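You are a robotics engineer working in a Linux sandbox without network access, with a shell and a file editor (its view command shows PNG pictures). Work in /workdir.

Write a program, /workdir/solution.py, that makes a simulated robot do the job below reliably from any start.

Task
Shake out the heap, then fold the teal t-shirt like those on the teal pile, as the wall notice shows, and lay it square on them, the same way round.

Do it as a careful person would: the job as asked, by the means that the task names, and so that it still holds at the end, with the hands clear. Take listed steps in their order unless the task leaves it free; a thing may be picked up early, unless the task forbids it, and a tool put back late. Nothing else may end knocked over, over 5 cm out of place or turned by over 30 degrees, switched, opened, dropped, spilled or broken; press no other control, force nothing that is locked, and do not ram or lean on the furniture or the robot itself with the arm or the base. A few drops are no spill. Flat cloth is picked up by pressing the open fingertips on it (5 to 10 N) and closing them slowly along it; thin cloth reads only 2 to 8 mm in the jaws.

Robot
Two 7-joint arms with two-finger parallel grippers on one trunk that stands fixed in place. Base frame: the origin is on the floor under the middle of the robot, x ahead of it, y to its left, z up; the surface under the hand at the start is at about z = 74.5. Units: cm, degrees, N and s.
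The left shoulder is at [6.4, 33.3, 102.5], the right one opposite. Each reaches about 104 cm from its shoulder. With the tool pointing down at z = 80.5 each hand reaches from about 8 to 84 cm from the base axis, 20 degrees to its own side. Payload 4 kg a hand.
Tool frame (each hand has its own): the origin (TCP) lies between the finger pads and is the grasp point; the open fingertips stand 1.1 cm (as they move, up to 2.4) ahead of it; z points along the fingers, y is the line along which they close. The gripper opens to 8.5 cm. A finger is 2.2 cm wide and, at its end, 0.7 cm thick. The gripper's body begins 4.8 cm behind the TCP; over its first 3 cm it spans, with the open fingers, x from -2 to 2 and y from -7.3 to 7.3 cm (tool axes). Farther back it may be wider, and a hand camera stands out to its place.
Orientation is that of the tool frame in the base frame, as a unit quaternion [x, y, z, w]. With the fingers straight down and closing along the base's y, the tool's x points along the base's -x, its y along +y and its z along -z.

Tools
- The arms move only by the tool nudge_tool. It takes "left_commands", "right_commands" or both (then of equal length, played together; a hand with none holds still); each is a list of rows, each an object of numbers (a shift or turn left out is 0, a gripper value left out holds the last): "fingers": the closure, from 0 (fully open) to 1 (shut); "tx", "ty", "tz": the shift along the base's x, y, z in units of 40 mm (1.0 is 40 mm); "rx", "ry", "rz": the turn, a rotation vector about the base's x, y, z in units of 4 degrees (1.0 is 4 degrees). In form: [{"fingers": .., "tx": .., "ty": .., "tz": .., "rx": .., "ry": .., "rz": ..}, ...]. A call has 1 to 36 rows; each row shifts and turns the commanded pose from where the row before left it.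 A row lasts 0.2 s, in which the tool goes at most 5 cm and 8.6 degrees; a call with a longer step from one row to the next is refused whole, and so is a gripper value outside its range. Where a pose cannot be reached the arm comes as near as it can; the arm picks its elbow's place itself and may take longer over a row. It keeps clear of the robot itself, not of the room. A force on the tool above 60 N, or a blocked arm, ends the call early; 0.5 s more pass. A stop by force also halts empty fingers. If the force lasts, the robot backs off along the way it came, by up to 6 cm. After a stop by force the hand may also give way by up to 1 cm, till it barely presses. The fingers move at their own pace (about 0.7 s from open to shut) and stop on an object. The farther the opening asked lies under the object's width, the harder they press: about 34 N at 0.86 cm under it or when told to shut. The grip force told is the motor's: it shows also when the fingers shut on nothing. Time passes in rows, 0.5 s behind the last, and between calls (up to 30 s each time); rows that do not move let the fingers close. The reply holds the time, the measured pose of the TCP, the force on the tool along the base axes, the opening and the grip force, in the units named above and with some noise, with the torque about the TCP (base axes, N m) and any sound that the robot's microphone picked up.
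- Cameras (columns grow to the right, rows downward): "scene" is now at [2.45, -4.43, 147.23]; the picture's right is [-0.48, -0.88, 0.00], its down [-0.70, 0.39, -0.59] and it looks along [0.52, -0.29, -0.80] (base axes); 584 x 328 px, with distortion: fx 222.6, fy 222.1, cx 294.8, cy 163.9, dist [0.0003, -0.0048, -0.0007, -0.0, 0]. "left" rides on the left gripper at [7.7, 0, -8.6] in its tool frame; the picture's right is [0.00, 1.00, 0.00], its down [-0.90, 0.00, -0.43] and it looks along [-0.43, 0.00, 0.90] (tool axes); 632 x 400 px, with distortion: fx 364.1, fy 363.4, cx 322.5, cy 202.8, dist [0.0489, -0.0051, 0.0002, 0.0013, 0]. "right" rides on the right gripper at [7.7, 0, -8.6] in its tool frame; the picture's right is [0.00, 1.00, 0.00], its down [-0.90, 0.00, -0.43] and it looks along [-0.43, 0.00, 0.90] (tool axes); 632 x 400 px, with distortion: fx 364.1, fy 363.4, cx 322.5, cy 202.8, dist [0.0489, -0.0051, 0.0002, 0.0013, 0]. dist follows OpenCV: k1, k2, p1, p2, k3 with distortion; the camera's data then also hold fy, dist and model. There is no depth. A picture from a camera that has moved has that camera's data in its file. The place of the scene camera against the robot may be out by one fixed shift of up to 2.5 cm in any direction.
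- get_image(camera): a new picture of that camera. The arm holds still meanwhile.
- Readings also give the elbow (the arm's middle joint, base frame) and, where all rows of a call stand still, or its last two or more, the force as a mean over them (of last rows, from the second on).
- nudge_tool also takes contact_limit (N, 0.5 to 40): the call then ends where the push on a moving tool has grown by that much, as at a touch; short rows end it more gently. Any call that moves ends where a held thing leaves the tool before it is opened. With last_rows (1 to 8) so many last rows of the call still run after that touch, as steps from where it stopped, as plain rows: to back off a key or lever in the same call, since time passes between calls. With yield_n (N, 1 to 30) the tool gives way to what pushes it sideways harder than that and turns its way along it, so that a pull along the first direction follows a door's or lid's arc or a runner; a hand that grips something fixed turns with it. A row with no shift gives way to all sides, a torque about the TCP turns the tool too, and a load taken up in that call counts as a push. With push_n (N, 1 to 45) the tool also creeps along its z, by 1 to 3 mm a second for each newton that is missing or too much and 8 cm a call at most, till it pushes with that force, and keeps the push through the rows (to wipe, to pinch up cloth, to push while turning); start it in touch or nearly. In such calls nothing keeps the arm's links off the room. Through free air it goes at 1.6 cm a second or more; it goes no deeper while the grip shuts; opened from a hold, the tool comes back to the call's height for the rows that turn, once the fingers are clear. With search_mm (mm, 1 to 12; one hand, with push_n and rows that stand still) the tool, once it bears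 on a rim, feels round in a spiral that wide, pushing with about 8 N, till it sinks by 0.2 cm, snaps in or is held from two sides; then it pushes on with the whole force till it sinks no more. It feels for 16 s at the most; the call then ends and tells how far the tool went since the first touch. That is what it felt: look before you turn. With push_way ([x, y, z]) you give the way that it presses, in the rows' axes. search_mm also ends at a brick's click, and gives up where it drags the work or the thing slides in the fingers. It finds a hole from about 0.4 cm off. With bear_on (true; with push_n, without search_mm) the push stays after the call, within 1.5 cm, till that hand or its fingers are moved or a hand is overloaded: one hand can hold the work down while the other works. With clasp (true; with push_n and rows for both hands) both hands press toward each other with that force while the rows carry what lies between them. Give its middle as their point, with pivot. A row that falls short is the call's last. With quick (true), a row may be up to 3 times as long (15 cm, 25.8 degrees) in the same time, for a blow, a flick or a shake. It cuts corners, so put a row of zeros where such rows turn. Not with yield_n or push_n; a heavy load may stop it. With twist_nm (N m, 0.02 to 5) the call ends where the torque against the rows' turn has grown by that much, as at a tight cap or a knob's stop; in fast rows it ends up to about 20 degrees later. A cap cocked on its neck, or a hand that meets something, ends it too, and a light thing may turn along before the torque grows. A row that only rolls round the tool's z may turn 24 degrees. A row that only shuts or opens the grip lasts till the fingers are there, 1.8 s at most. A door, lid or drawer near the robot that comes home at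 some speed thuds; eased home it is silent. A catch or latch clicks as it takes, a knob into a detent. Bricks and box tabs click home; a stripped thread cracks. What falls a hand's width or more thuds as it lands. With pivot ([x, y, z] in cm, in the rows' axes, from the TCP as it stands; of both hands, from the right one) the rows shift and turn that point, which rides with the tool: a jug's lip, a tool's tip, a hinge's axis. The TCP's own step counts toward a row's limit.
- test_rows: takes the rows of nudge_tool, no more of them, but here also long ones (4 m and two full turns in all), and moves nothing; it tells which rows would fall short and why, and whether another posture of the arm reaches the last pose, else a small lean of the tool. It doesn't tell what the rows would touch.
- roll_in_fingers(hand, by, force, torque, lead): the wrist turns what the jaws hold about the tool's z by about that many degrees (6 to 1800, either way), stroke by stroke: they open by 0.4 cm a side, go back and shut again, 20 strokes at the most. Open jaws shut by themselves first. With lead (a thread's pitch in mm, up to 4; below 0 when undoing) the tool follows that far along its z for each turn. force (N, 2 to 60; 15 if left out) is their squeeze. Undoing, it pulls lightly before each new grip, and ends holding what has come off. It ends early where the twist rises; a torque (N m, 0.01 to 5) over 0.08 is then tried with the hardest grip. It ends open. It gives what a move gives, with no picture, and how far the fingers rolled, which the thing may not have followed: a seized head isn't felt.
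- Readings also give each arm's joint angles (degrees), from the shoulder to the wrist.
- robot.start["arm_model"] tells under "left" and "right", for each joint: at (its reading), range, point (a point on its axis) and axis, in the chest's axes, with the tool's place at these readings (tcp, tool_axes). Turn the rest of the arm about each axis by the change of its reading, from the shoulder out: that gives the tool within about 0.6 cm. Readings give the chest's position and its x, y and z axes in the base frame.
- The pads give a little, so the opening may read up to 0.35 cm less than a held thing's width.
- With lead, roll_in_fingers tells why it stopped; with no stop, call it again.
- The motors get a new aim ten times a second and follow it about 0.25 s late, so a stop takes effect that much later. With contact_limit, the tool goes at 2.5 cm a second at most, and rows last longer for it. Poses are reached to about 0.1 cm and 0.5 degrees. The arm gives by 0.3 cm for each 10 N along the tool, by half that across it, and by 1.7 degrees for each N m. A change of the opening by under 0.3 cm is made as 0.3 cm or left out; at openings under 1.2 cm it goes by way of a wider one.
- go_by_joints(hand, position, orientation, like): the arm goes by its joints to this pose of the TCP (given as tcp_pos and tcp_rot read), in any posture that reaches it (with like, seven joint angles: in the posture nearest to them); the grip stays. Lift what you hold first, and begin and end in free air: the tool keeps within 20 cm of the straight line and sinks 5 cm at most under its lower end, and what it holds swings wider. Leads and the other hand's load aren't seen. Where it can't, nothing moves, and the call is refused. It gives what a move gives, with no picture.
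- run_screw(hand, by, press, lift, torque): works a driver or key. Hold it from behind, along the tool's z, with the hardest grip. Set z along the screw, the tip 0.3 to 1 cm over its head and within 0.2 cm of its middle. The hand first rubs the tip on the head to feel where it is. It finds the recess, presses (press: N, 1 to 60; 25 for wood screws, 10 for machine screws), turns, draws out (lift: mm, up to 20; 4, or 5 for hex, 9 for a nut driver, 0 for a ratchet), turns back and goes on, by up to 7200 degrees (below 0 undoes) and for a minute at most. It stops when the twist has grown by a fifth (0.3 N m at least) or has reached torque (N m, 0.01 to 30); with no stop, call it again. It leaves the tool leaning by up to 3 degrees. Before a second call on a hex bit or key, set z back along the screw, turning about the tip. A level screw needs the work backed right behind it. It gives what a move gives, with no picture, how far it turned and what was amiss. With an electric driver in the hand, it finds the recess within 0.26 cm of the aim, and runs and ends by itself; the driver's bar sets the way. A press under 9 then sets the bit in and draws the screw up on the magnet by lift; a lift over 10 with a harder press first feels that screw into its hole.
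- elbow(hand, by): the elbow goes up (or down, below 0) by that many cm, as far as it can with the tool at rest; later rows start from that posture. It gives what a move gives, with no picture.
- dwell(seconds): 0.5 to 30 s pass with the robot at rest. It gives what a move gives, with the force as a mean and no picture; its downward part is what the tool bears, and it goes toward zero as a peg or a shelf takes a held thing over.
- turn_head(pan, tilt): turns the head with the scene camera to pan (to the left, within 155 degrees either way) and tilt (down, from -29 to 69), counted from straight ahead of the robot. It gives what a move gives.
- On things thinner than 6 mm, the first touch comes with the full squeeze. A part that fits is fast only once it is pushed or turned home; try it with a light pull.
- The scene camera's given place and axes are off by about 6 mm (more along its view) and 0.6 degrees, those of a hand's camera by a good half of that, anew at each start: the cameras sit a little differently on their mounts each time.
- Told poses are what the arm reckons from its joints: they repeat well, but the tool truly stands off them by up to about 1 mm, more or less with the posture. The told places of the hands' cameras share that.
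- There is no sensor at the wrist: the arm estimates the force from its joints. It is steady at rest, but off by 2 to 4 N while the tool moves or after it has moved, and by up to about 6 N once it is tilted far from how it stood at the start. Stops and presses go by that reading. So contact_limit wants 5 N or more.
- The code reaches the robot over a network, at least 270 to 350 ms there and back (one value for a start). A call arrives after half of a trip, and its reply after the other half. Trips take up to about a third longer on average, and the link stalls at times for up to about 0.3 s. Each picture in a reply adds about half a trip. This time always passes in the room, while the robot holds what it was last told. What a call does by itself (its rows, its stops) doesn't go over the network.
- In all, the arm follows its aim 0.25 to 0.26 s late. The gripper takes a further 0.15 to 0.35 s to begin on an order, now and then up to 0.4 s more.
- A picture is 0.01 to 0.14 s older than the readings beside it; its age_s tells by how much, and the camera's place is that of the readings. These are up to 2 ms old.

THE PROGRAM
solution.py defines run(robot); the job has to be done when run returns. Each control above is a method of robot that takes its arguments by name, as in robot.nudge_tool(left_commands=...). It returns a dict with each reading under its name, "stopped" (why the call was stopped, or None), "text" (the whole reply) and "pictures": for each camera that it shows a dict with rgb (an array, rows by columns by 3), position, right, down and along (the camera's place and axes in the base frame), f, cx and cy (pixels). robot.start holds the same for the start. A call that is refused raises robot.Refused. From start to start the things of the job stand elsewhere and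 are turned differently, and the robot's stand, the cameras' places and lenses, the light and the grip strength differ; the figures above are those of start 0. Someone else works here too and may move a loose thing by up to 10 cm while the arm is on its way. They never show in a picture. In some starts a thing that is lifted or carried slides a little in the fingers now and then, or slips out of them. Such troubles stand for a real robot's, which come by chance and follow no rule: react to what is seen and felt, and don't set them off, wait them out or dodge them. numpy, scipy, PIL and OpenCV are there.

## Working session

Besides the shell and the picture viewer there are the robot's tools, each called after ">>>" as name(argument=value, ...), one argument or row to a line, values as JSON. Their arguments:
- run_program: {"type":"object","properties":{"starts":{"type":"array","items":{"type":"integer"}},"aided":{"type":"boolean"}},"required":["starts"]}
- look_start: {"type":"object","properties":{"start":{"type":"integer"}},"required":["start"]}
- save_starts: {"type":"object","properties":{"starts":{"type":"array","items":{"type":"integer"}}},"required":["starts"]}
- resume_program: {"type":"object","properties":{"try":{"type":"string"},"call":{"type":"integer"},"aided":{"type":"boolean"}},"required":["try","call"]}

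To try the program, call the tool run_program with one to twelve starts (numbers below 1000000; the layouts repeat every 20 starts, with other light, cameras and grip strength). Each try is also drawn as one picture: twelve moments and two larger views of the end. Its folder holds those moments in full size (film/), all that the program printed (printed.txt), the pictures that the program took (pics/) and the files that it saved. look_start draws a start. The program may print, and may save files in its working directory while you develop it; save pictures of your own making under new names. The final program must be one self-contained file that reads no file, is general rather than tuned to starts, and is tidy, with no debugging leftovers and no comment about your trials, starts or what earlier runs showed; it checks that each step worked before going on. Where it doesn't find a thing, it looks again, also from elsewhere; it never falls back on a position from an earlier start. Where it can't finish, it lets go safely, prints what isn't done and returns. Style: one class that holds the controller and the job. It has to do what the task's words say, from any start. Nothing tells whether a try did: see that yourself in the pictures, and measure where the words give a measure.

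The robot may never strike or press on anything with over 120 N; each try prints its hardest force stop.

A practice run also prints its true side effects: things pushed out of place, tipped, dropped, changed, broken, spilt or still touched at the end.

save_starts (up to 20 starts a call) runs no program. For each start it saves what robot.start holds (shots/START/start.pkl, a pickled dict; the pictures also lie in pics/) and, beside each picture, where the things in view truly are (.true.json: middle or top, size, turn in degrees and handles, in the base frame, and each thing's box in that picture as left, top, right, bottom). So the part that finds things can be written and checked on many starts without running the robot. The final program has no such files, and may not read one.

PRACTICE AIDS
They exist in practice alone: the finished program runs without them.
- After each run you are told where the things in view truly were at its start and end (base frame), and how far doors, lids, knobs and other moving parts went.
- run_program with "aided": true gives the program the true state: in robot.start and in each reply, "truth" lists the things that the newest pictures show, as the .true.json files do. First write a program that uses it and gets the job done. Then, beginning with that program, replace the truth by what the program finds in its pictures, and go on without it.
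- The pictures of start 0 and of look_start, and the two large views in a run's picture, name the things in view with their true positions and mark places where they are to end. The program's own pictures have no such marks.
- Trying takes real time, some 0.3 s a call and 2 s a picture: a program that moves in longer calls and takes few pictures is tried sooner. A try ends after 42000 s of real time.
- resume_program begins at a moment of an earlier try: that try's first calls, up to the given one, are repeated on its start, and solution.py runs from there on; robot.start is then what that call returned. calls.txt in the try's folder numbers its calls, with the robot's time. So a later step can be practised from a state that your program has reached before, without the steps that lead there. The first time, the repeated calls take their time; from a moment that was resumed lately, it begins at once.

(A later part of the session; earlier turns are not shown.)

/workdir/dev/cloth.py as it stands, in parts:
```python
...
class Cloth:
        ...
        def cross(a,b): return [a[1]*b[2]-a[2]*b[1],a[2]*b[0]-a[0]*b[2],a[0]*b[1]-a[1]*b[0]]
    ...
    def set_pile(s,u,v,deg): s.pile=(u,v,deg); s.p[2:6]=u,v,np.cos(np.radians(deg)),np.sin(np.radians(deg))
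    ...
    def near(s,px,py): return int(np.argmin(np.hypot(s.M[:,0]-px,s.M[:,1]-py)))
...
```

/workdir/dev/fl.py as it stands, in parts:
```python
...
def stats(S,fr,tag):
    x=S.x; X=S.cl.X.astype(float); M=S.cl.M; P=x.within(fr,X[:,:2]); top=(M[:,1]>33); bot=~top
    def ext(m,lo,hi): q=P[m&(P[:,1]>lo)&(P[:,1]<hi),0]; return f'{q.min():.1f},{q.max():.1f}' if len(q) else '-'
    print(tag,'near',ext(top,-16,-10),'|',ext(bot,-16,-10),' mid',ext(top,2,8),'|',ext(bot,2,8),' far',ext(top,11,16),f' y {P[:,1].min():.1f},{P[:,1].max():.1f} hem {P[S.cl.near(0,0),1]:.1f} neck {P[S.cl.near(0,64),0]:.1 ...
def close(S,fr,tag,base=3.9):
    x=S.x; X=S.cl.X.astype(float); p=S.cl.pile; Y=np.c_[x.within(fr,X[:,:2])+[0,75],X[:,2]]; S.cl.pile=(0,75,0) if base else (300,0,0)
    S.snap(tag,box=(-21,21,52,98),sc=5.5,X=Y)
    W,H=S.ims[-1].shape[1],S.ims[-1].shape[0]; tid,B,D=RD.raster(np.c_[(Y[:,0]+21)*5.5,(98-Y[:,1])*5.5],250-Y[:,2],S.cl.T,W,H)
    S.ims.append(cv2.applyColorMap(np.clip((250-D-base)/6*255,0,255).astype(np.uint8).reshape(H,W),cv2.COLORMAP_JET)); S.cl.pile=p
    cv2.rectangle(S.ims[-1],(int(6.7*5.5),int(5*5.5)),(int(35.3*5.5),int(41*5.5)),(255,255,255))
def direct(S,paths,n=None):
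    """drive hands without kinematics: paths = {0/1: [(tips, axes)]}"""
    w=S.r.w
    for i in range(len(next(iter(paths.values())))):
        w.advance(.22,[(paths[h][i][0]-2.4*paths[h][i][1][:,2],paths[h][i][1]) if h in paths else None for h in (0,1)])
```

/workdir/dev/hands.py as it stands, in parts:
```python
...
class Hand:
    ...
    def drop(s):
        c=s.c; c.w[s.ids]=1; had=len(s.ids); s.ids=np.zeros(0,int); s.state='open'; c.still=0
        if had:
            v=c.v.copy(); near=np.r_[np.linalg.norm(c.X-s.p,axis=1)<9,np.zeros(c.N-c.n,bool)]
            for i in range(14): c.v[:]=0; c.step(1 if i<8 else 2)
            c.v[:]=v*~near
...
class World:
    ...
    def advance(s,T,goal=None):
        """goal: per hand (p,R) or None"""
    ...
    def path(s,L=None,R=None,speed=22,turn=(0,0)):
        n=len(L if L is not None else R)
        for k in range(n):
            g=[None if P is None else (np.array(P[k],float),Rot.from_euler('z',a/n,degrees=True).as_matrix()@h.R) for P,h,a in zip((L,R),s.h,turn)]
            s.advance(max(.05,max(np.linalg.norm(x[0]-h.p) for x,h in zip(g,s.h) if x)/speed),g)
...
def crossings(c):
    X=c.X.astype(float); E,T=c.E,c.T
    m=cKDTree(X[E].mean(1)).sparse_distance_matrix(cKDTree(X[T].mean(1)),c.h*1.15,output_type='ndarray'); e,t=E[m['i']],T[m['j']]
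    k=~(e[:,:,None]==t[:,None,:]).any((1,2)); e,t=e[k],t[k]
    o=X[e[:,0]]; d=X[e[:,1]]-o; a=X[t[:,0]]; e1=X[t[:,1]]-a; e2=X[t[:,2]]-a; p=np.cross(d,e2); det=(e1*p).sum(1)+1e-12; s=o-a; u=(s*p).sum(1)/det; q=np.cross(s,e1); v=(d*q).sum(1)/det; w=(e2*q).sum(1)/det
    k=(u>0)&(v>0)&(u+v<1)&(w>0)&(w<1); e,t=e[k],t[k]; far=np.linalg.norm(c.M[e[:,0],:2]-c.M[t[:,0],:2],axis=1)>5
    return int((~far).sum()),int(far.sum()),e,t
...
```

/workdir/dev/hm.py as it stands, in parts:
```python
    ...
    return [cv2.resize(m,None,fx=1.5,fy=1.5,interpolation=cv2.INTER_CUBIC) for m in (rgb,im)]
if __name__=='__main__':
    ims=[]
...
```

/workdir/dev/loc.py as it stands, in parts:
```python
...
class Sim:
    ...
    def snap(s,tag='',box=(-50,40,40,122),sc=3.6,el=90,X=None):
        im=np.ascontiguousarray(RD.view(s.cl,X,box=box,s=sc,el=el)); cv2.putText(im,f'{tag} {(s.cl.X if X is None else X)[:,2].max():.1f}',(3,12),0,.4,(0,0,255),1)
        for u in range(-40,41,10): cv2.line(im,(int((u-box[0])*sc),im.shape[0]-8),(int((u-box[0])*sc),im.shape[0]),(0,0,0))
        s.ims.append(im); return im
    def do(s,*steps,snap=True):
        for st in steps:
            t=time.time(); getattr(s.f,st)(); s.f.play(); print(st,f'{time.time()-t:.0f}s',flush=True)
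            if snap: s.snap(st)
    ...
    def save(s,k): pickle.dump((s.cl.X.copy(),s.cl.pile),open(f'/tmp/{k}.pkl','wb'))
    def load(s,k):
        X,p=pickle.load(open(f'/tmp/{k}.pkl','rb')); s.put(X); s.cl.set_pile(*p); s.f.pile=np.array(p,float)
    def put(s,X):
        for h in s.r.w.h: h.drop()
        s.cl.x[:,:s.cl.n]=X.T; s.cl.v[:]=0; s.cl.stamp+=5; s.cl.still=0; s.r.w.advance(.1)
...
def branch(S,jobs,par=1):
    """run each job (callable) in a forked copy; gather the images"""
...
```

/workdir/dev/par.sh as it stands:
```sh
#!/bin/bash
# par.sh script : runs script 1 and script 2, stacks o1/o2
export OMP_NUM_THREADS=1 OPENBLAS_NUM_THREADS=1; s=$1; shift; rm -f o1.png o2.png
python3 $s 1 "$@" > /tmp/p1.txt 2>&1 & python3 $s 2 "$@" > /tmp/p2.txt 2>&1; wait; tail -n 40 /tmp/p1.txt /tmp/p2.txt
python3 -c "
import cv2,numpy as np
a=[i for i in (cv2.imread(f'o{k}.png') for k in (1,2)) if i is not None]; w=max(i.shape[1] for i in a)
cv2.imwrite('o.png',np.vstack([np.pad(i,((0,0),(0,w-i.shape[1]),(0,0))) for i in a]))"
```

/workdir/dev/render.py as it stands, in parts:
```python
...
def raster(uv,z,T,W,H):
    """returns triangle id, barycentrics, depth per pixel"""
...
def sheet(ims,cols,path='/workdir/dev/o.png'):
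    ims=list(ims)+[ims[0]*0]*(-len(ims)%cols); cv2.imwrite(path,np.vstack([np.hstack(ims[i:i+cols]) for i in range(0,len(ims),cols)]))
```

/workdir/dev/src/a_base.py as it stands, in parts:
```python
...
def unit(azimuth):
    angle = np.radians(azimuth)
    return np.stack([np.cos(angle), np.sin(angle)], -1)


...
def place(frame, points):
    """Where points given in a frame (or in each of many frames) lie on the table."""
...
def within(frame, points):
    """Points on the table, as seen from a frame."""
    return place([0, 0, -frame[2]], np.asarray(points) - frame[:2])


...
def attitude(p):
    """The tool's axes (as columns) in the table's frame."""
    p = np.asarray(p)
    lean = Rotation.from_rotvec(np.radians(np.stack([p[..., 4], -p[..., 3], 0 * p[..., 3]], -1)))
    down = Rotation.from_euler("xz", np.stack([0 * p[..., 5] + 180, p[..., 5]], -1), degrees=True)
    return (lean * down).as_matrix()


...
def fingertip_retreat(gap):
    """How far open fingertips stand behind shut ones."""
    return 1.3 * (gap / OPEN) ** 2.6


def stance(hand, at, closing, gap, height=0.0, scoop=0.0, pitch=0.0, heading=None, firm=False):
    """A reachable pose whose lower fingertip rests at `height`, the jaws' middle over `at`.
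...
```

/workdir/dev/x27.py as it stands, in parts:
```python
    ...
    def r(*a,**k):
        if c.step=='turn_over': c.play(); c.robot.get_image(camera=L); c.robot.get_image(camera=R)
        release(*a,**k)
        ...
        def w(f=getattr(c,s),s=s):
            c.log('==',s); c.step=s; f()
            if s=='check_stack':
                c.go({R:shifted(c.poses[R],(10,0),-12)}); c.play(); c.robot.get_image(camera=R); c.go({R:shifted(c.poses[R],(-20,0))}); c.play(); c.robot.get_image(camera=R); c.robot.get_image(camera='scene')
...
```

View /workdir/dev/o.png

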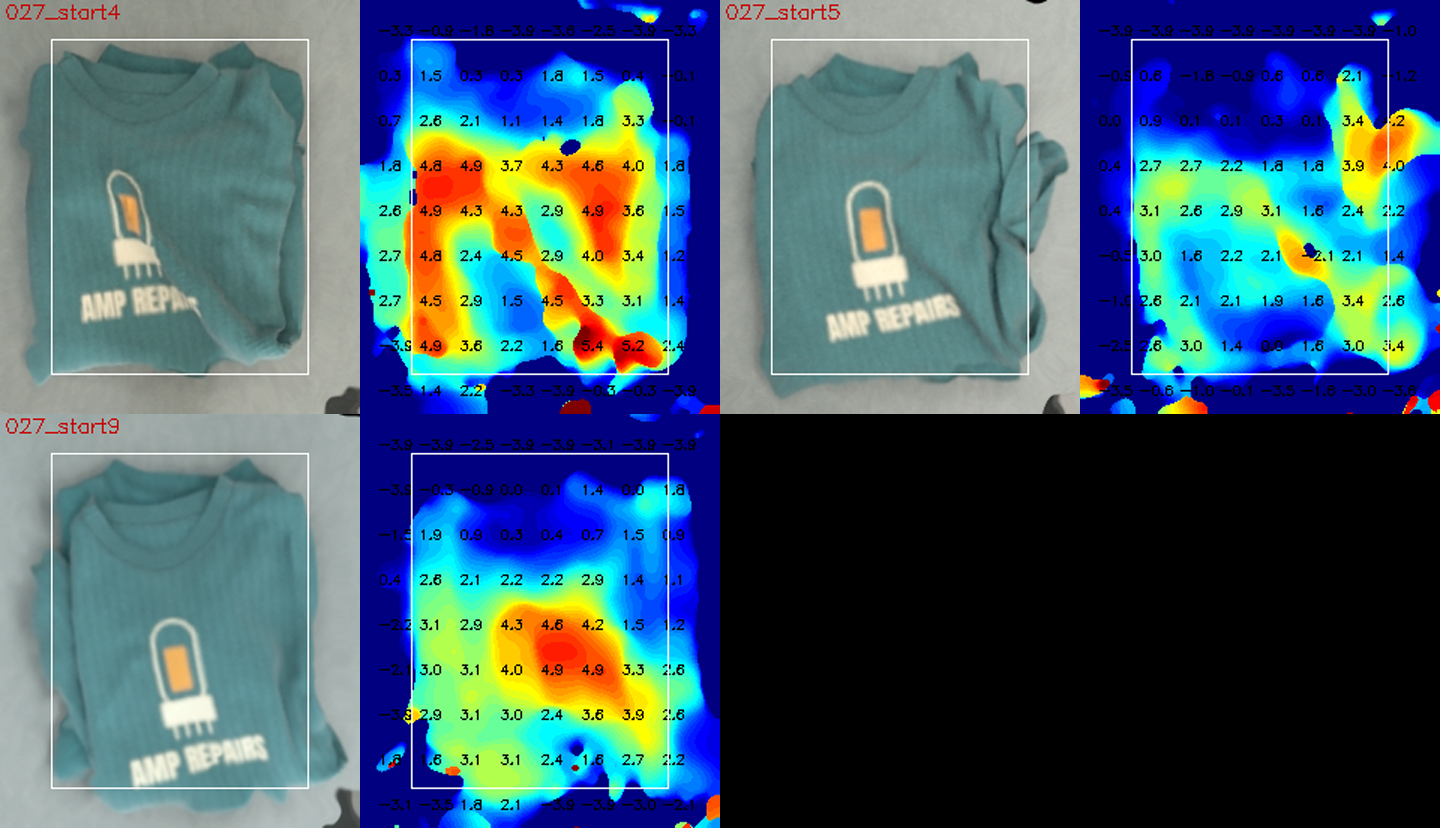

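```bash
cd /workdir/dev; python3 - <<'E'
import re
s=open('render.py').read()
s=s.replace("    ims=list(ims)+","    H_,W_=max(i.shape[0] for i in ims),max(i.shape[1] for i in ims); ims=[np.pad(i,((0,H_-i.shape[0]),(0,W_-i.shape[1]),(0,0))) for i in ims]\n    ims=list(ims)+")
open('render.py','w').write(s)
E
cat > fl2.py <<'E'
"""flip studies, second version"""
from fl import *
F=np.array([-22.5,72.5,9])
def fold(a,z,at,R0):
    """fold the part with a>at back over, about a roll of radius R0"""
    s=a-at; arc=np.pi*R0*.8; th=np.clip(s/arc,0,1)*np.pi; r=R0-z
    return np.where(s>0,at+r*np.sin(th)-np.maximum(s-arc,0),a),np.where(s>0,R0-r*np.cos(th),z)
def build(h,Lb,mu_t=.6,mu_c=.8,th=.15,yf=31.2,**k):
    S=Sim(h=h,Lb=Lb,mu_t=mu_t,mu_c=mu_c,th=th,**k); x=S.x; M=S.cl.M; W=S.r.w
    a,y,z=-M[:,0],M[:,1].copy(),th*1.1-M[:,2]*th*.55
    a,z=fold(-a,z,13.3,.6); a=-a; a,z=fold(a,z,13.2,.9)
    S.put(np.c_[a,y+52,z]); S.cl.still=0; W.advance(1.); X=S.cl.X.astype(float); print('strip',np.ptp(X[:,0]),X[:,2].max(),HS.crossings(S.cl)[:2])
    y,z=fold(-(X[:,1]-52),X[:,2],-yf,X[:,2].max()+.15); y=-y
    S.put(np.c_[x.place(F,np.c_[X[:,0],y-(y.max()+y.min())/2]),z]); S.cl.still=0; W.advance(1.5); print(HS.crossings(S.cl)[:2]); return S
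def front(S,tag):
    X=S.cl.X.astype(float); P=S.x.within(F,X[:,:2]); p=S.cl.pile; S.cl.pile=(300,0,0)
    S.snap(tag,box=(-18,50,48,85),sc=3.4,X=np.c_[P[:,0],X[:,2]+52,P[:,1]+40]); S.cl.pile=p
if __name__=='__main__':
    k=int(sys.argv[1]); t=time.time(); S=build(1.25,(1.0,1.3)[k-1],dt=(5e-4,3.5e-4)[k-1]); stats(S,F,'pk'); close(S,F,'pk',0); S.save(f'pp{k}'); print(time.time()-t)
    x=S.x; f=S.f; L,R=x.L,x.R; P=x.within(F,S.cl.X[:,:2]); w=np.ptp(P[:,0]); size=np.array([w,np.ptp(P[:,1])]); pile=np.r_[x.place(F,[(w+28.6)/2+2.2,0]),F[2]]; S.cl.set_pile(*pile)
    W=S.r.w; st={}; V=np.r_[x.unit(F[2]+90),0]; paths={}
    for i,(hand,y) in enumerate(((L,4),(R,23))):
        p=x.stance(hand,x.place(F,[-w/2+2.35,y-size[1]/2]),F[2],5.5,scoop=18,pitch=25,firm=True); tips,ax=p[:3],x.attitude(p)
        h=W.h[i]; h.drop(); h.gap=h.aim=5.5; h.R=ax; h.p=tips-2.4*ax[:,2]-[0,0,.4]; h.aim=0; st[i]=tips+[0,0,1.5],ax
    W.advance(1.2)
    for i,y in enumerate((4,23)):
        tips,ax=st[i]; end=np.r_[x.place(pile,[14.3-2.5,y-size[1]/2]),6.8]
        sh=np.interp(np.linspace(0,1,20),[0,.13,.3,.58,.76,1],[0,.1,.27,.6,.8,1]); z=np.interp(sh,[0,.1,.27,.6,.8,1],[tips[2],9,17,19,19,6.8])
        paths[i]=[(np.r_[(tips+s*(end-tips))[:2],zz],Rot.from_rotvec(V*np.radians((0,53)[i])*s).as_matrix()@ax) for s,zz in zip(sh,z)]
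    for a in range(0,20,4): direct(S,{i:p[a:a+4] for i,p in paths.items()}); front(S,str(a))
    for h in W.h: h.aim=3
    W.advance(1.5); stats(S,pile,'027'); close(S,pile,'027'); print(time.time()-t)
    RD.sheet(S.ims[:2]+S.ims[-2:]+S.ims[2:-2],5,f'o{k}.png')
E
timeout 570 ./par.sh fl2.py
```

```text
==> /tmp/p1.txt <==
strip 27.986550331115723 1.7616767883300781 (1066, 0)
(1074, 16)
pk near -13.7,13.8 | -13.5,13.8  mid -13.7,14.1 | -13.7,13.9  far -13.7,14.2  y -18.4,18.0 hem 9.6 neck 0.1 z -0.7
21.389617681503296
027 near -6.5,17.9 | -4.2,20.6  mid -13.8,15.8 | -10.5,17.2  far -9.4,12.7  y -20.6,14.3 hem 6.9 neck -1.4 z 4.1
82.25321769714355

==> /tmp/p2.txt <==
strip 27.787301063537598 2.1232476234436035 (1040, 0)
(1040, 0)
pk near -13.5,13.7 | -13.5,13.5  mid -13.7,14.2 | -13.9,14.1  far -13.7,14.2  y -18.7,18.0 hem 8.4 neck 0.1 z -0.3
23.9160897731781
027 near -8.4,14.0 | -6.7,15.9  mid -14.2,14.3 | -10.4,18.3  far -13.1,13.5  y -20.9,16.1 hem 6.6 neck -1.1 z 5.7
78.65824699401855
```

View /workdir/dev/o.png

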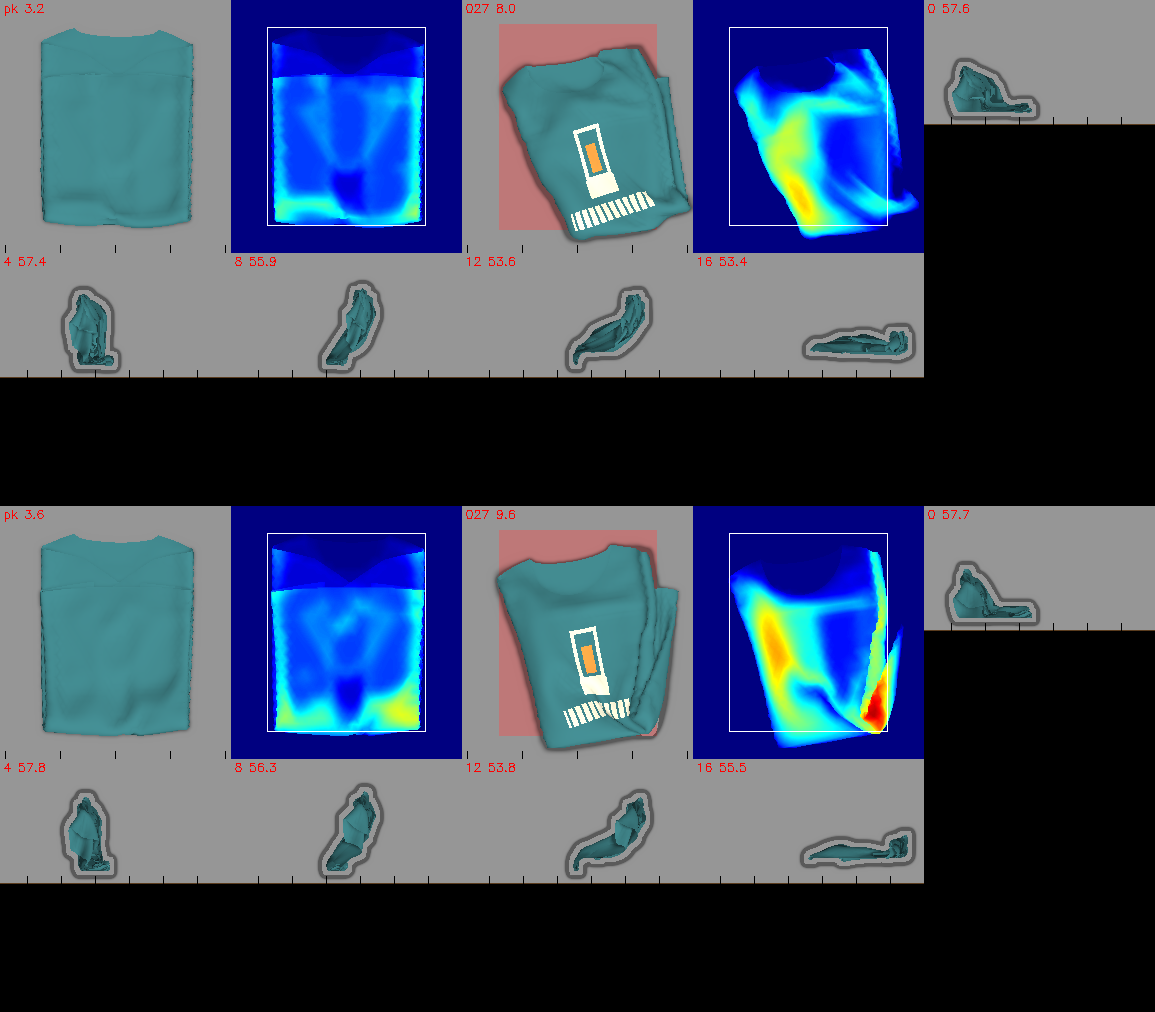

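```bash
cd /workdir/dev
cat > fl3.py <<'E'
from fl2 import *
CFG={1:dict(h=1.25,Lb=1.0,dt=5e-4),2:dict(h=1.25,Lb=1.3,dt=3.5e-4)}
def setup(k,name=None):
    S=Sim(mu_t=.6,mu_c=.8,th=.15,**CFG[k]); S.load(name or f'pp{k}'); S.cl.set_pile(300,0,0); S.r.w.advance(.2); return S
def rot(ax,deg): return Rot.from_rotvec(np.asarray(ax,float)*np.radians(deg)).as_matrix()
def axes(x,F,closing,scoop=0,pitch=0):
    """jaws close along F-azimuth closing; tips lean by scoop that way and by pitch to its left"""
    a=F[2]+closing; y=np.r_[x.unit(a),0]; z=np.array([0,0,-1.]); A=np.c_[np.cross(y,z),y,z]; n=np.r_[x.unit(a+90),0]
    return rot(n,-scoop)@rot(y,pitch)@A
def grab(S,F,G,base=0):
    """G: {i:(x,y,closing,gap,scoop,pitch)} in frame F"""
    x=S.x; W=S.r.w; st={}
    for i,(a,b,cl,gap,sc,pi) in G.items():
        A=axes(x,F,cl,sc,pi); tips=np.r_[x.place(F,[a,b]),base]+x.fingertip_retreat(gap)*A[:,2]; tips[:2]+=.8*np.clip(4*A[2,0],-1,1)*A[:2,0]; tips[2]+=1.1*abs(A[2,0])+(gap/2+.7)*abs(A[2,1])
        h=W.h[i]; h.drop(); h.gap=h.aim=gap; h.R=A; h.p=tips-2.4*A[:,2]-[0,0,.4]; h.aim=0; st[i]=tips,A
    W.advance(1.2); return st
def carry(S,F,st,K,speed=4,film=0):
    """K: {i:[(x,y,z,rot about F's y, yaw)]} keyframes in frame F"""
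    x=S.x; V=np.r_[x.unit(F[2]+90),0]; P={i:np.array([np.r_[x.within(F,st[i][0][:2]),st[i][0][2],0,0]]+[np.r_[k,0,0][:5] for k in K[i]],float) for i in K}
    d=np.max([np.maximum(np.linalg.norm(np.diff(p[:,:3],axis=0),axis=1)/speed,np.abs(np.diff(p[:,3:],axis=0)).max(1)/10) for p in P.values()],0); run=np.r_[0,np.cumsum(d)]; n=int(np.ceil(run[-1]))
    for j,m in enumerate(np.linspace(0,run[-1],n+1)[1:]):
        Q={i:np.array([np.interp(m,run,c) for c in p.T]) for i,p in P.items()}
        direct(S,{i:[(np.r_[x.place(F,q[:2]),q[2]],rot(V,q[3])@rot([0,0,1],q[4])@st[i][1])] for i,q in Q.items()})
        if film and (j+1)%int(np.ceil(n/film))==0: front(S,str(j))
def drop(S,which=(0,1)):
    S.r.w.advance(.3)
    for i in which: S.r.w.h[i].aim=3
    S.r.w.advance(1.2)
def score(S,fr,tag,base=3.9):
    x=S.x; X=S.cl.X.astype(float); P=x.within(fr,X[:,:2]); (cx,cy),(w,h),an=cv2.minAreaRect(P.astype(np.float32))
    while an>45: an-=90; w,h=h,w
    tid,B,D=RD.raster(np.c_[(P[:,0]+30)*2,(30-P[:,1])*2],250-X[:,2],S.cl.T,120,120); H=(250-D-base)[tid>=0]
    Q=x.within([cx,cy,an],P); n=lambda a,b:Q[S.cl.near(a,b)]
    print(f'{tag:14s} box {w:.1f}x{h:.1f} at {cx:.1f},{cy:.1f} turn {an:.0f} fill {len(H)/4/w/h:.2f} neck {n(0,64)[0]:.1f} hem {n(0,0)} z med {np.median(H):.1f} p95 {np.percentile(H,95):.1f} max {H.max():.1f}',flush=True); close(S,fr,tag,base)
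def on_pile(S,dx=30.5,dy=0,turn=0):
    p=np.r_[S.x.place(F,[dx,dy]),F[2]+turn]; S.cl.set_pile(*p); return p
def run(S,J,k,cols=6): RD.sheet(branch(S,J),cols,f'o{k}.png')
E
cat > m1.py <<'E'
from fl3 import *
k=int(sys.argv[1]); S=setup(k); x=S.x; pile=on_pile(S)
def side(tag,Ly=-14,Ry=5,rl=0,rr=53,prof=((.1,9),(.27,17),(.6,19),(.8,19),(1,6.8)),bite=2.35,gap=5.5,scoop=18,inset=2.5,rs=None):
    def j():
        st=grab(S,F,{0:(-13.8+bite,Ly,0,gap,scoop,25),1:(-13.8+bite,Ry,0,gap,scoop,25)}); a=-13.8+bite; e=30.5+14.3-inset
        carry(S,F,st,{i:[(a+(e-a)*s,y,z,r*(rs[n] if rs else s)) for n,(s,z) in enumerate(prof)] for i,y,r in((0,Ly,rl),(1,Ry,rr))}); drop(S); score(S,pile,tag)
    return j
def end(tag,prof,r=(0,0)):
    def j():
        G=np.r_[F[:2],F[2]+90]; p=np.r_[x.place(G,[38.5,0]),G[2]+90]; S.cl.set_pile(*p)
        st=grab(S,G,{0:(-16.2,-11.5,0,5,18,25),1:(-16.2,11.5,0,5,18,25)})
        carry(S,G,st,{i:[(a,y,z,r[i]*n/(len(prof)-1)) for n,(a,z) in enumerate(prof)] for i,y in((0,-11.5),(1,11.5))}); drop(S); score(S,p,tag)
    return j
HI=((.15,14),(.35,31),(.52,34),(.56,29),(.95,8),(1,6.5))
J=[side('hang',prof=HI,rs=(0,.15,.3,.3,.9,1),rr=85),side('both85',rl=85,rr=85),side('corner',Ly=-16.5,bite=1.2,gap=4,rr=85),
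   end('end hang',((-6,16),(10,36),(20,42),(23,37),(51,10),(55,6.5))),end('end low',((-10,10),(2,20),(20,24),(40,20),(55,6.5)))]
run(S,J,k,10)
E
time timeout 578 ./par.sh m1.py
```

```text
real	9m38.011s
user	0m0.005s
sys	0m0.005s
```

View /workdir/dev/o.png

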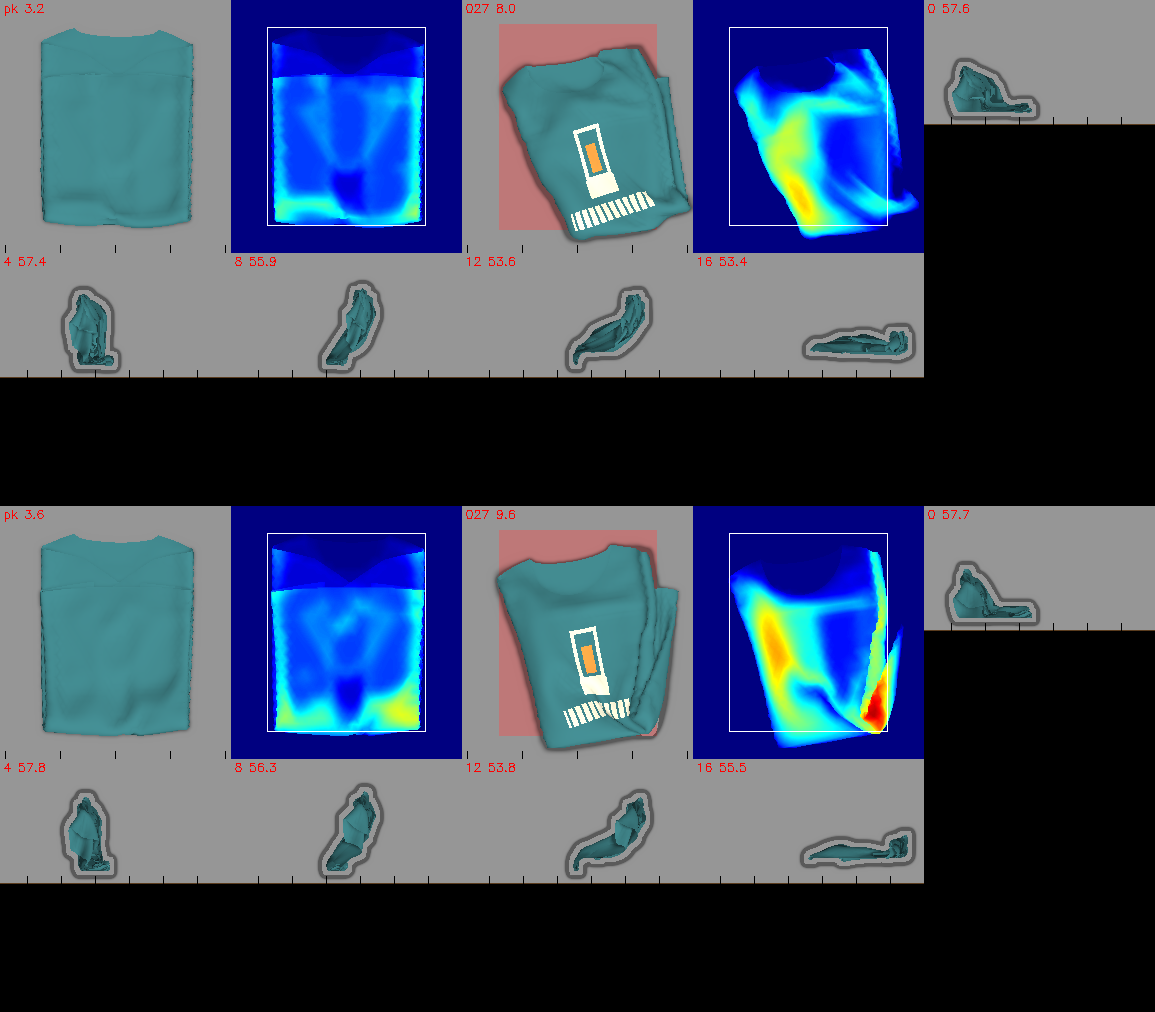

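```bash
cd /workdir/dev; cat /tmp/p1.txt /tmp/p2.txt; ps aux | grep m1.py | head; ls -la /tmp/br*.pkl | tail -12
```

```text
hang           box 34.4x34.6 at 0.6,-3.6 turn 9 fill 0.75 neck -0.3 hem [ 4.9 10.4] z med 1.5 p95 3.6 max 4.8
both85         box 30.5x34.8 at 2.4,-2.0 turn 9 fill 0.79 neck -1.2 hem [2.9 9.8] z med 1.6 p95 4.2 max 5.0
corner         box 29.9x35.5 at 3.3,-3.0 turn 14 fill 0.79 neck -1.0 hem [ 1.4 10. ] z med 1.4 p95 3.7 max 4.7
end hang       box 24.3x34.6 at -8.5,2.7 turn -41 fill 0.72 neck -8.6 hem [-4. -5.] z med 1.7 p95 6.1 max 9.3
hang           box 35.9x35.2 at -0.1,-2.6 turn 8 fill 0.86 neck 0.4 hem [6.1 7.8] z med 1.3 p95 3.0 max 4.6
both85         box 30.2x35.9 at 2.3,-2.3 turn 6 fill 0.87 neck -1.3 hem [2.9 9.1] z med 1.7 p95 2.9 max 3.4
corner         box 30.1x36.0 at 4.3,-3.0 turn 15 fill 0.81 neck -1.0 hem [1.7 8.8] z med 1.7 p95 3.5 max 5.1
numpy/_core/fromnumeric.py:3860: RuntimeWarning: Mean of empty slice.
  return _methods._mean(a, axis=axis, dtype=dtype,
numpy/_core/_methods.py:144: RuntimeWarning: invalid value encountered in divide
  ret = ret.dtype.type(ret / rcount)
ERR 3 IndexError('index -1 is out of bounds for axis 0 with size 0')
agent    10762  0.0  0.0   4320  2660 ?        S    23:52   0:00 grep m1.py
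-rw-r--r-- 1 agent agent 350872 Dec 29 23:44 /tmp/br10612_0.pkl
-rw-r--r-- 1 agent agent 350872 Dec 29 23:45 /tmp/br10612_1.pkl
-rw-r--r-- 1 agent agent 350872 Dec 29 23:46 /tmp/br10612_2.pkl
-rw-r--r-- 1 agent agent 286909 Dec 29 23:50 /tmp/br10612_3.pkl
-rw-r--r-- 1 agent agent 286909 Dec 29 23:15 /tmp/br9915_0.pkl
-rw-r--r-- 1 agent agent 286909 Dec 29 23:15 /tmp/br9915_1.pkl
-rw-r--r-- 1 agent agent 286909 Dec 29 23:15 /tmp/br9915_2.pkl
-rw-r--r-- 1 agent agent 286909 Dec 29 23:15 /tmp/br9915_3.pkl
-rw-r--r-- 1 agent agent 286909 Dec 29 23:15 /tmp/br9916_0.pkl
-rw-r--r-- 1 agent agent 286909 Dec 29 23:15 /tmp/br9916_1.pkl
-rw-r--r-- 1 agent agent 286909 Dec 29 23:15 /tmp/br9916_2.pkl
-rw-r--r-- 1 agent agent 286909 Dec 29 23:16 /tmp/br9916_3.pkl
```

```bash
cd /workdir/dev; python3 - <<'E'
import pickle,glob,render as RD
ims=[]
for f in sorted(glob.glob('/tmp/br1061?_[012].pkl')): ims+=pickle.load(open(f,'rb'))
RD.sheet(ims,6,'o3.png'); print(len(ims))
E
cat >> fl3.py <<'E'
def turned(S,deg,to=None):
    x=S.x; X=S.cl.X.astype(float); G=np.r_[F[:2] if to is None else to,F[2]+deg]; S.put(np.c_[x.place(G,x.within(F,X[:,:2])),X[:,2]])
E
cat > m2.py <<'E'
from fl3 import *
k=int(sys.argv[1]); S=setup(k); x=S.x; turned(S,-90)
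def end(tag,prof,r=(0,0)):
    def j():
        p=np.r_[x.place(F,[38.5,0]),F[2]+90]; S.cl.set_pile(*p)
        st=grab(S,F,{0:(-16.4,-11.5,0,5,18,25),1:(-16.4,11.5,0,5,18,25)})
        carry(S,F,st,{i:[(a,y,z,r[i]*n/(len(prof)-1)) for n,(a,z) in enumerate(prof)] for i,y in((0,-11.5),(1,11.5))}); drop(S); score(S,p,tag)
    return j
J=[end('end hang',((-6,16),(10,36),(20,42),(23,37),(51,10),(55,6.5))),end('end low',((-10,10),(2,20),(20,24),(40,20),(55,6.5)))]
run(S,J,k,10)
E
time timeout 400 ./par.sh m2.py
```

```text
12
real	6m40.016s
user	0m0.007s
sys	0m0.000s
```

View /workdir/dev/o3.png

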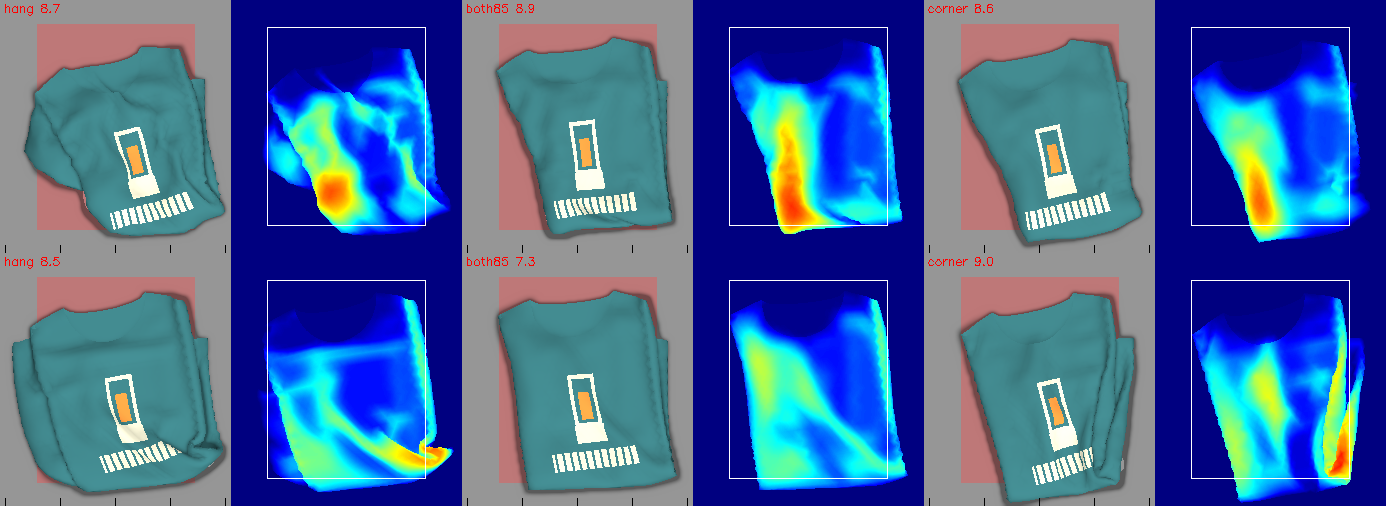

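View /workdir/dev/o.png

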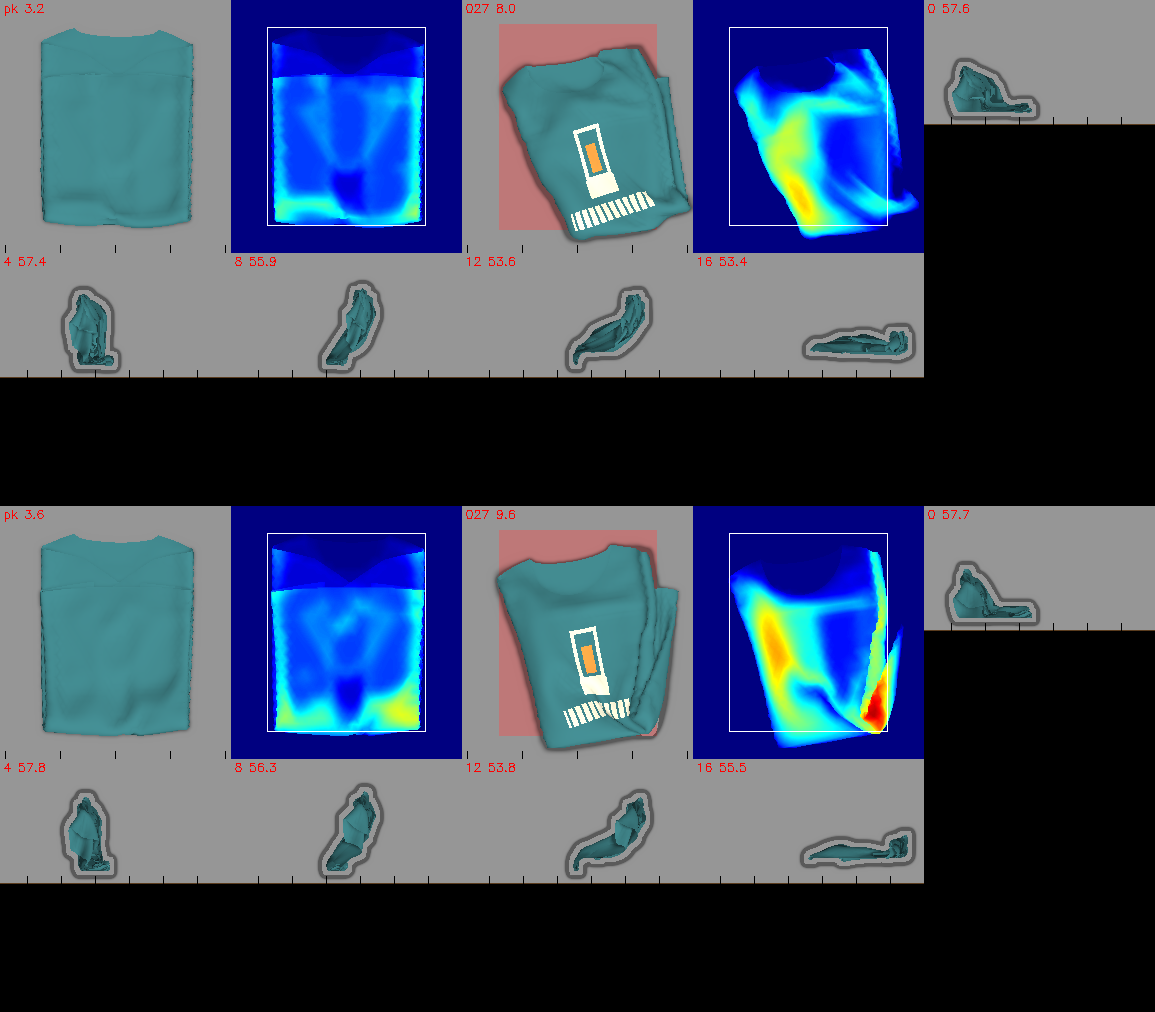

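```bash
cd /workdir/dev; cat /tmp/p1.txt /tmp/p2.txt; cat > m2b.py <<'E'
from fl3 import *
k=int(sys.argv[1]); t=time.time(); S=setup(k); x=S.x; turned(S,-90); print(time.time()-t,S.cl.vmax,S.cl.ncross,flush=True); close(S,F,'a',0)
st=grab(S,F,{0:(-16.4,-11.5,0,5,18,25),1:(-16.4,11.5,0,5,18,25)}); print(time.time()-t,S.cl.vmax,S.cl.ncross,[len(h.ids) for h in S.r.w.h],flush=True); close(S,F,'a',0)
carry(S,F,st,{i:[(-10,y,10)] for i,y in((0,-11.5),(1,11.5))}); print(time.time()-t,S.cl.vmax,S.cl.ncross,flush=True); close(S,F,'a',0)
RD.sheet(S.ims,6,f'o{k}.png')
E
time timeout 100 ./par.sh m2b.py;  cat /tmp/p1.txt /tmp/p2.txt
```

```text
end hang       box 15.5x22.9 at 33.4,-20.4 turn 4 fill 0.13 neck 2.3 hem [ 5.9 -1. ] z med 2.2 p95 3.6 max 4.0
end hang       box 28.7x31.9 at -3.1,-7.2 turn 3 fill 0.87 neck -1.2 hem [ 0.2 -2.6] z med 1.9 p95 5.5 max 6.6
==> /tmp/p1.txt <==
3.841845989227295 43.407203674316406 935
14.352811813354492 43.04597091674805 908 [76, 75]
23.13818621635437 106.10531616210938 705

==> /tmp/p2.txt <==
5.21314263343811 80.00330352783203 1028
20.441314220428467 63.69639205932617 984 [85, 75]
30.267781019210815 77.23666381835938 1008
3.841845989227295 43.407203674316406 935
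14.352811813354492 43.04597091674805 908 [76, 75]
23.13818621635437 106.10531616210938 705
5.21314263343811 80.00330352783203 1028
20.441314220428467 63.69639205932617 984 [85, 75]
30.267781019210815 77.23666381835938 1008
real	0m31.121s
user	0m54.015s
sys	0m0.419s
```

```bash
cd /workdir/dev; python3 - <<'E'
import pickle,glob,os,render as RD
ims=[]
for f in sorted(glob.glob('/tmp/br*_0.pkl'),key=os.path.getmtime)[-2:]: ims+=pickle.load(open(f,'rb'))
import cv2
o=cv2.imread('o.png'); RD.sheet(ims,6,'o3.png'); a=cv2.imread('o3.png'); import numpy as np; cv2.imwrite('o3.png',np.vstack([a,o]))
E
```

```text
(no output)
```

View /workdir/dev/o3.png

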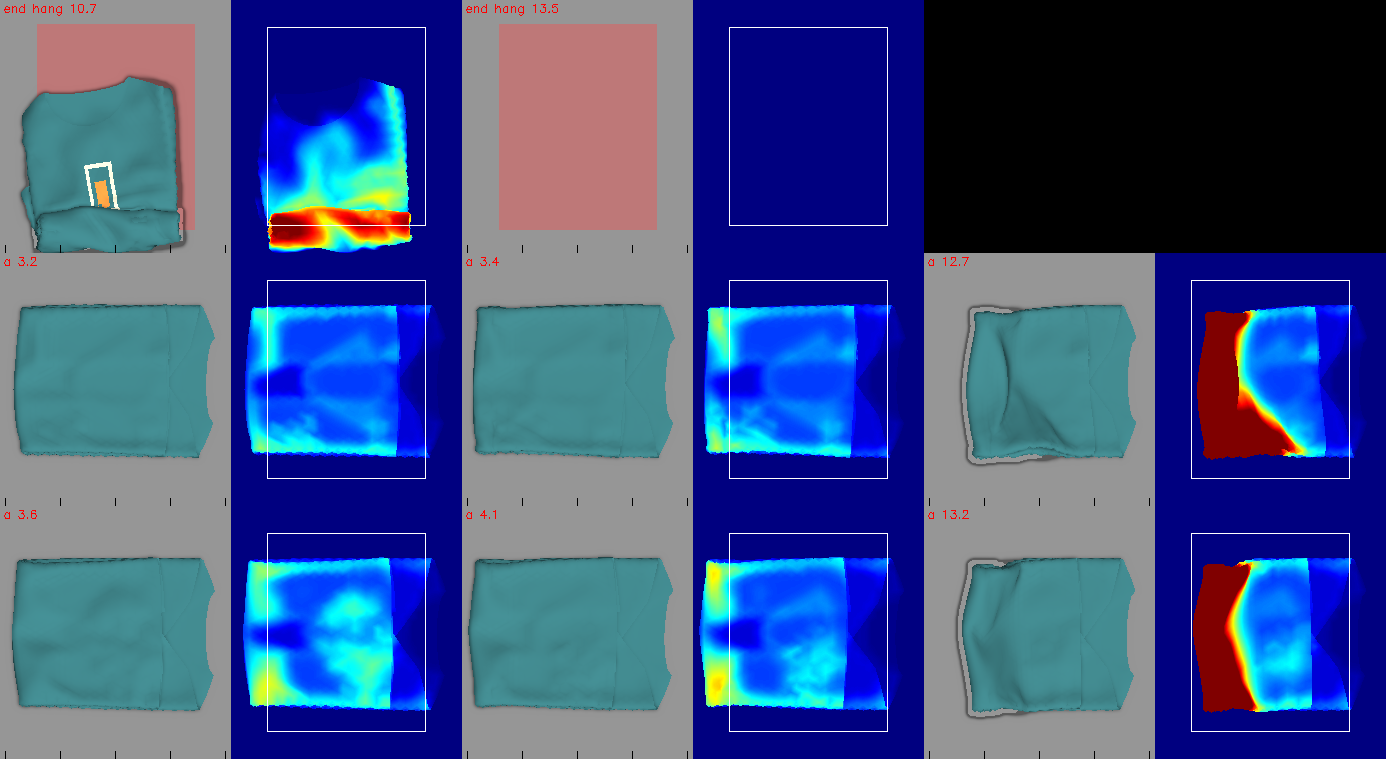

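```bash
cd /workdir/dev; cat > m0.py <<'E'
from fl3 import *
k=int(sys.argv[1]); t=time.time(); th=.2
S=Sim(mu_t=.6,mu_c=.8,th=th,**CFG[k]); x=S.x; M=S.cl.M; W=S.r.w; S.cl.set_pile(300,0,0)
def roll(a,z,at,R0):
    s=a-at; arc=np.pi*R0*.92; t=np.clip(s/arc,0,1)*np.pi; r=R0-z; e=np.maximum(s-arc,0)
    return np.where(s>0,at+r*np.sin(t)-e,a),np.where(s>0,R0-r*np.cos(t),z)
def settle(X,T):
    S.put(X); S.cl.still=0; W.advance(T); X=S.cl.X.astype(float); print(f'{time.time()-t:.0f}s',np.ptp(X[:,0]).round(1),X[:,2].max().round(1),HS.crossings(S.cl)[:2],S.cl.vmax,flush=True); return X
a,y,z=-M[:,0],M[:,1]+52,th*1.1-M[:,2]*th*.55
a,z=roll(-a,z,11.2,2.3); X=settle(np.c_[-a,y,z],.7)
a,z=roll(X[:,0],X[:,2],10.6,2.8); X=settle(np.c_[a,X[:,1],z],.9); S.save(f'ss{k}')
y,z=roll(-(X[:,1]-52),X[:,2],-33.5,X[:,2].max()+1.3); y=-y
X=settle(np.c_[X[:,0],y+30,z],1.2); P=X[:,:2]-(X[:,:2].max(0)+X[:,:2].min(0))/2
X=settle(np.c_[x.place(F,P),X[:,2]],.5); stats(S,F,'pk'); close(S,F,'pk',0); S.save(f'pp{k}')
RD.sheet(S.ims,6,f'o{k}.png')
E
sed -i 's/mu_c=.8,th=.15,\*\*CFG/mu_c=.8,th=.2,**CFG/; s/^CFG=.*/CFG={1:dict(h=1.4,Lb=1.05,dt=6e-4),2:dict(h=1.4,Lb=1.35,dt=4.5e-4)}/' fl3.py
time timeout 150 ./par.sh m0.py
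```

```text
==> /tmp/p1.txt <==
2s 51.1 2.0 (2, 0) 8.814454078674316
4s 28.5 2.0 (2, 0) 6.28385066986084
8s 28.8 3.0 (2, 0) 1.758795142173767
9s 33.1 3.0 (2, 0) 2.6361260414123535
pk near -14.3,14.3 | -14.3,14.2  mid -14.4,14.4 | -14.1,14.0  far -14.3,14.3  y -18.5,18.5 hem 10.2 neck -0.0 z -0.9

==> /tmp/p2.txt <==
3s 51.1 2.3 (2, 0) 12.150209426879883
6s 28.5 2.3 (2, 0) 2.865840196609497
13s 28.7 3.5 (2, 0) 1.0813225507736206
16s 32.9 3.5 (2, 0) 58.14938735961914
pk near -14.3,14.3 | -14.1,14.2  mid -14.4,14.4 | -13.8,13.9  far -14.2,14.2  y -18.7,18.7 hem 9.4 neck -0.1 z -0.4
real	0m17.255s
user	0m26.565s
sys	0m0.819s
```

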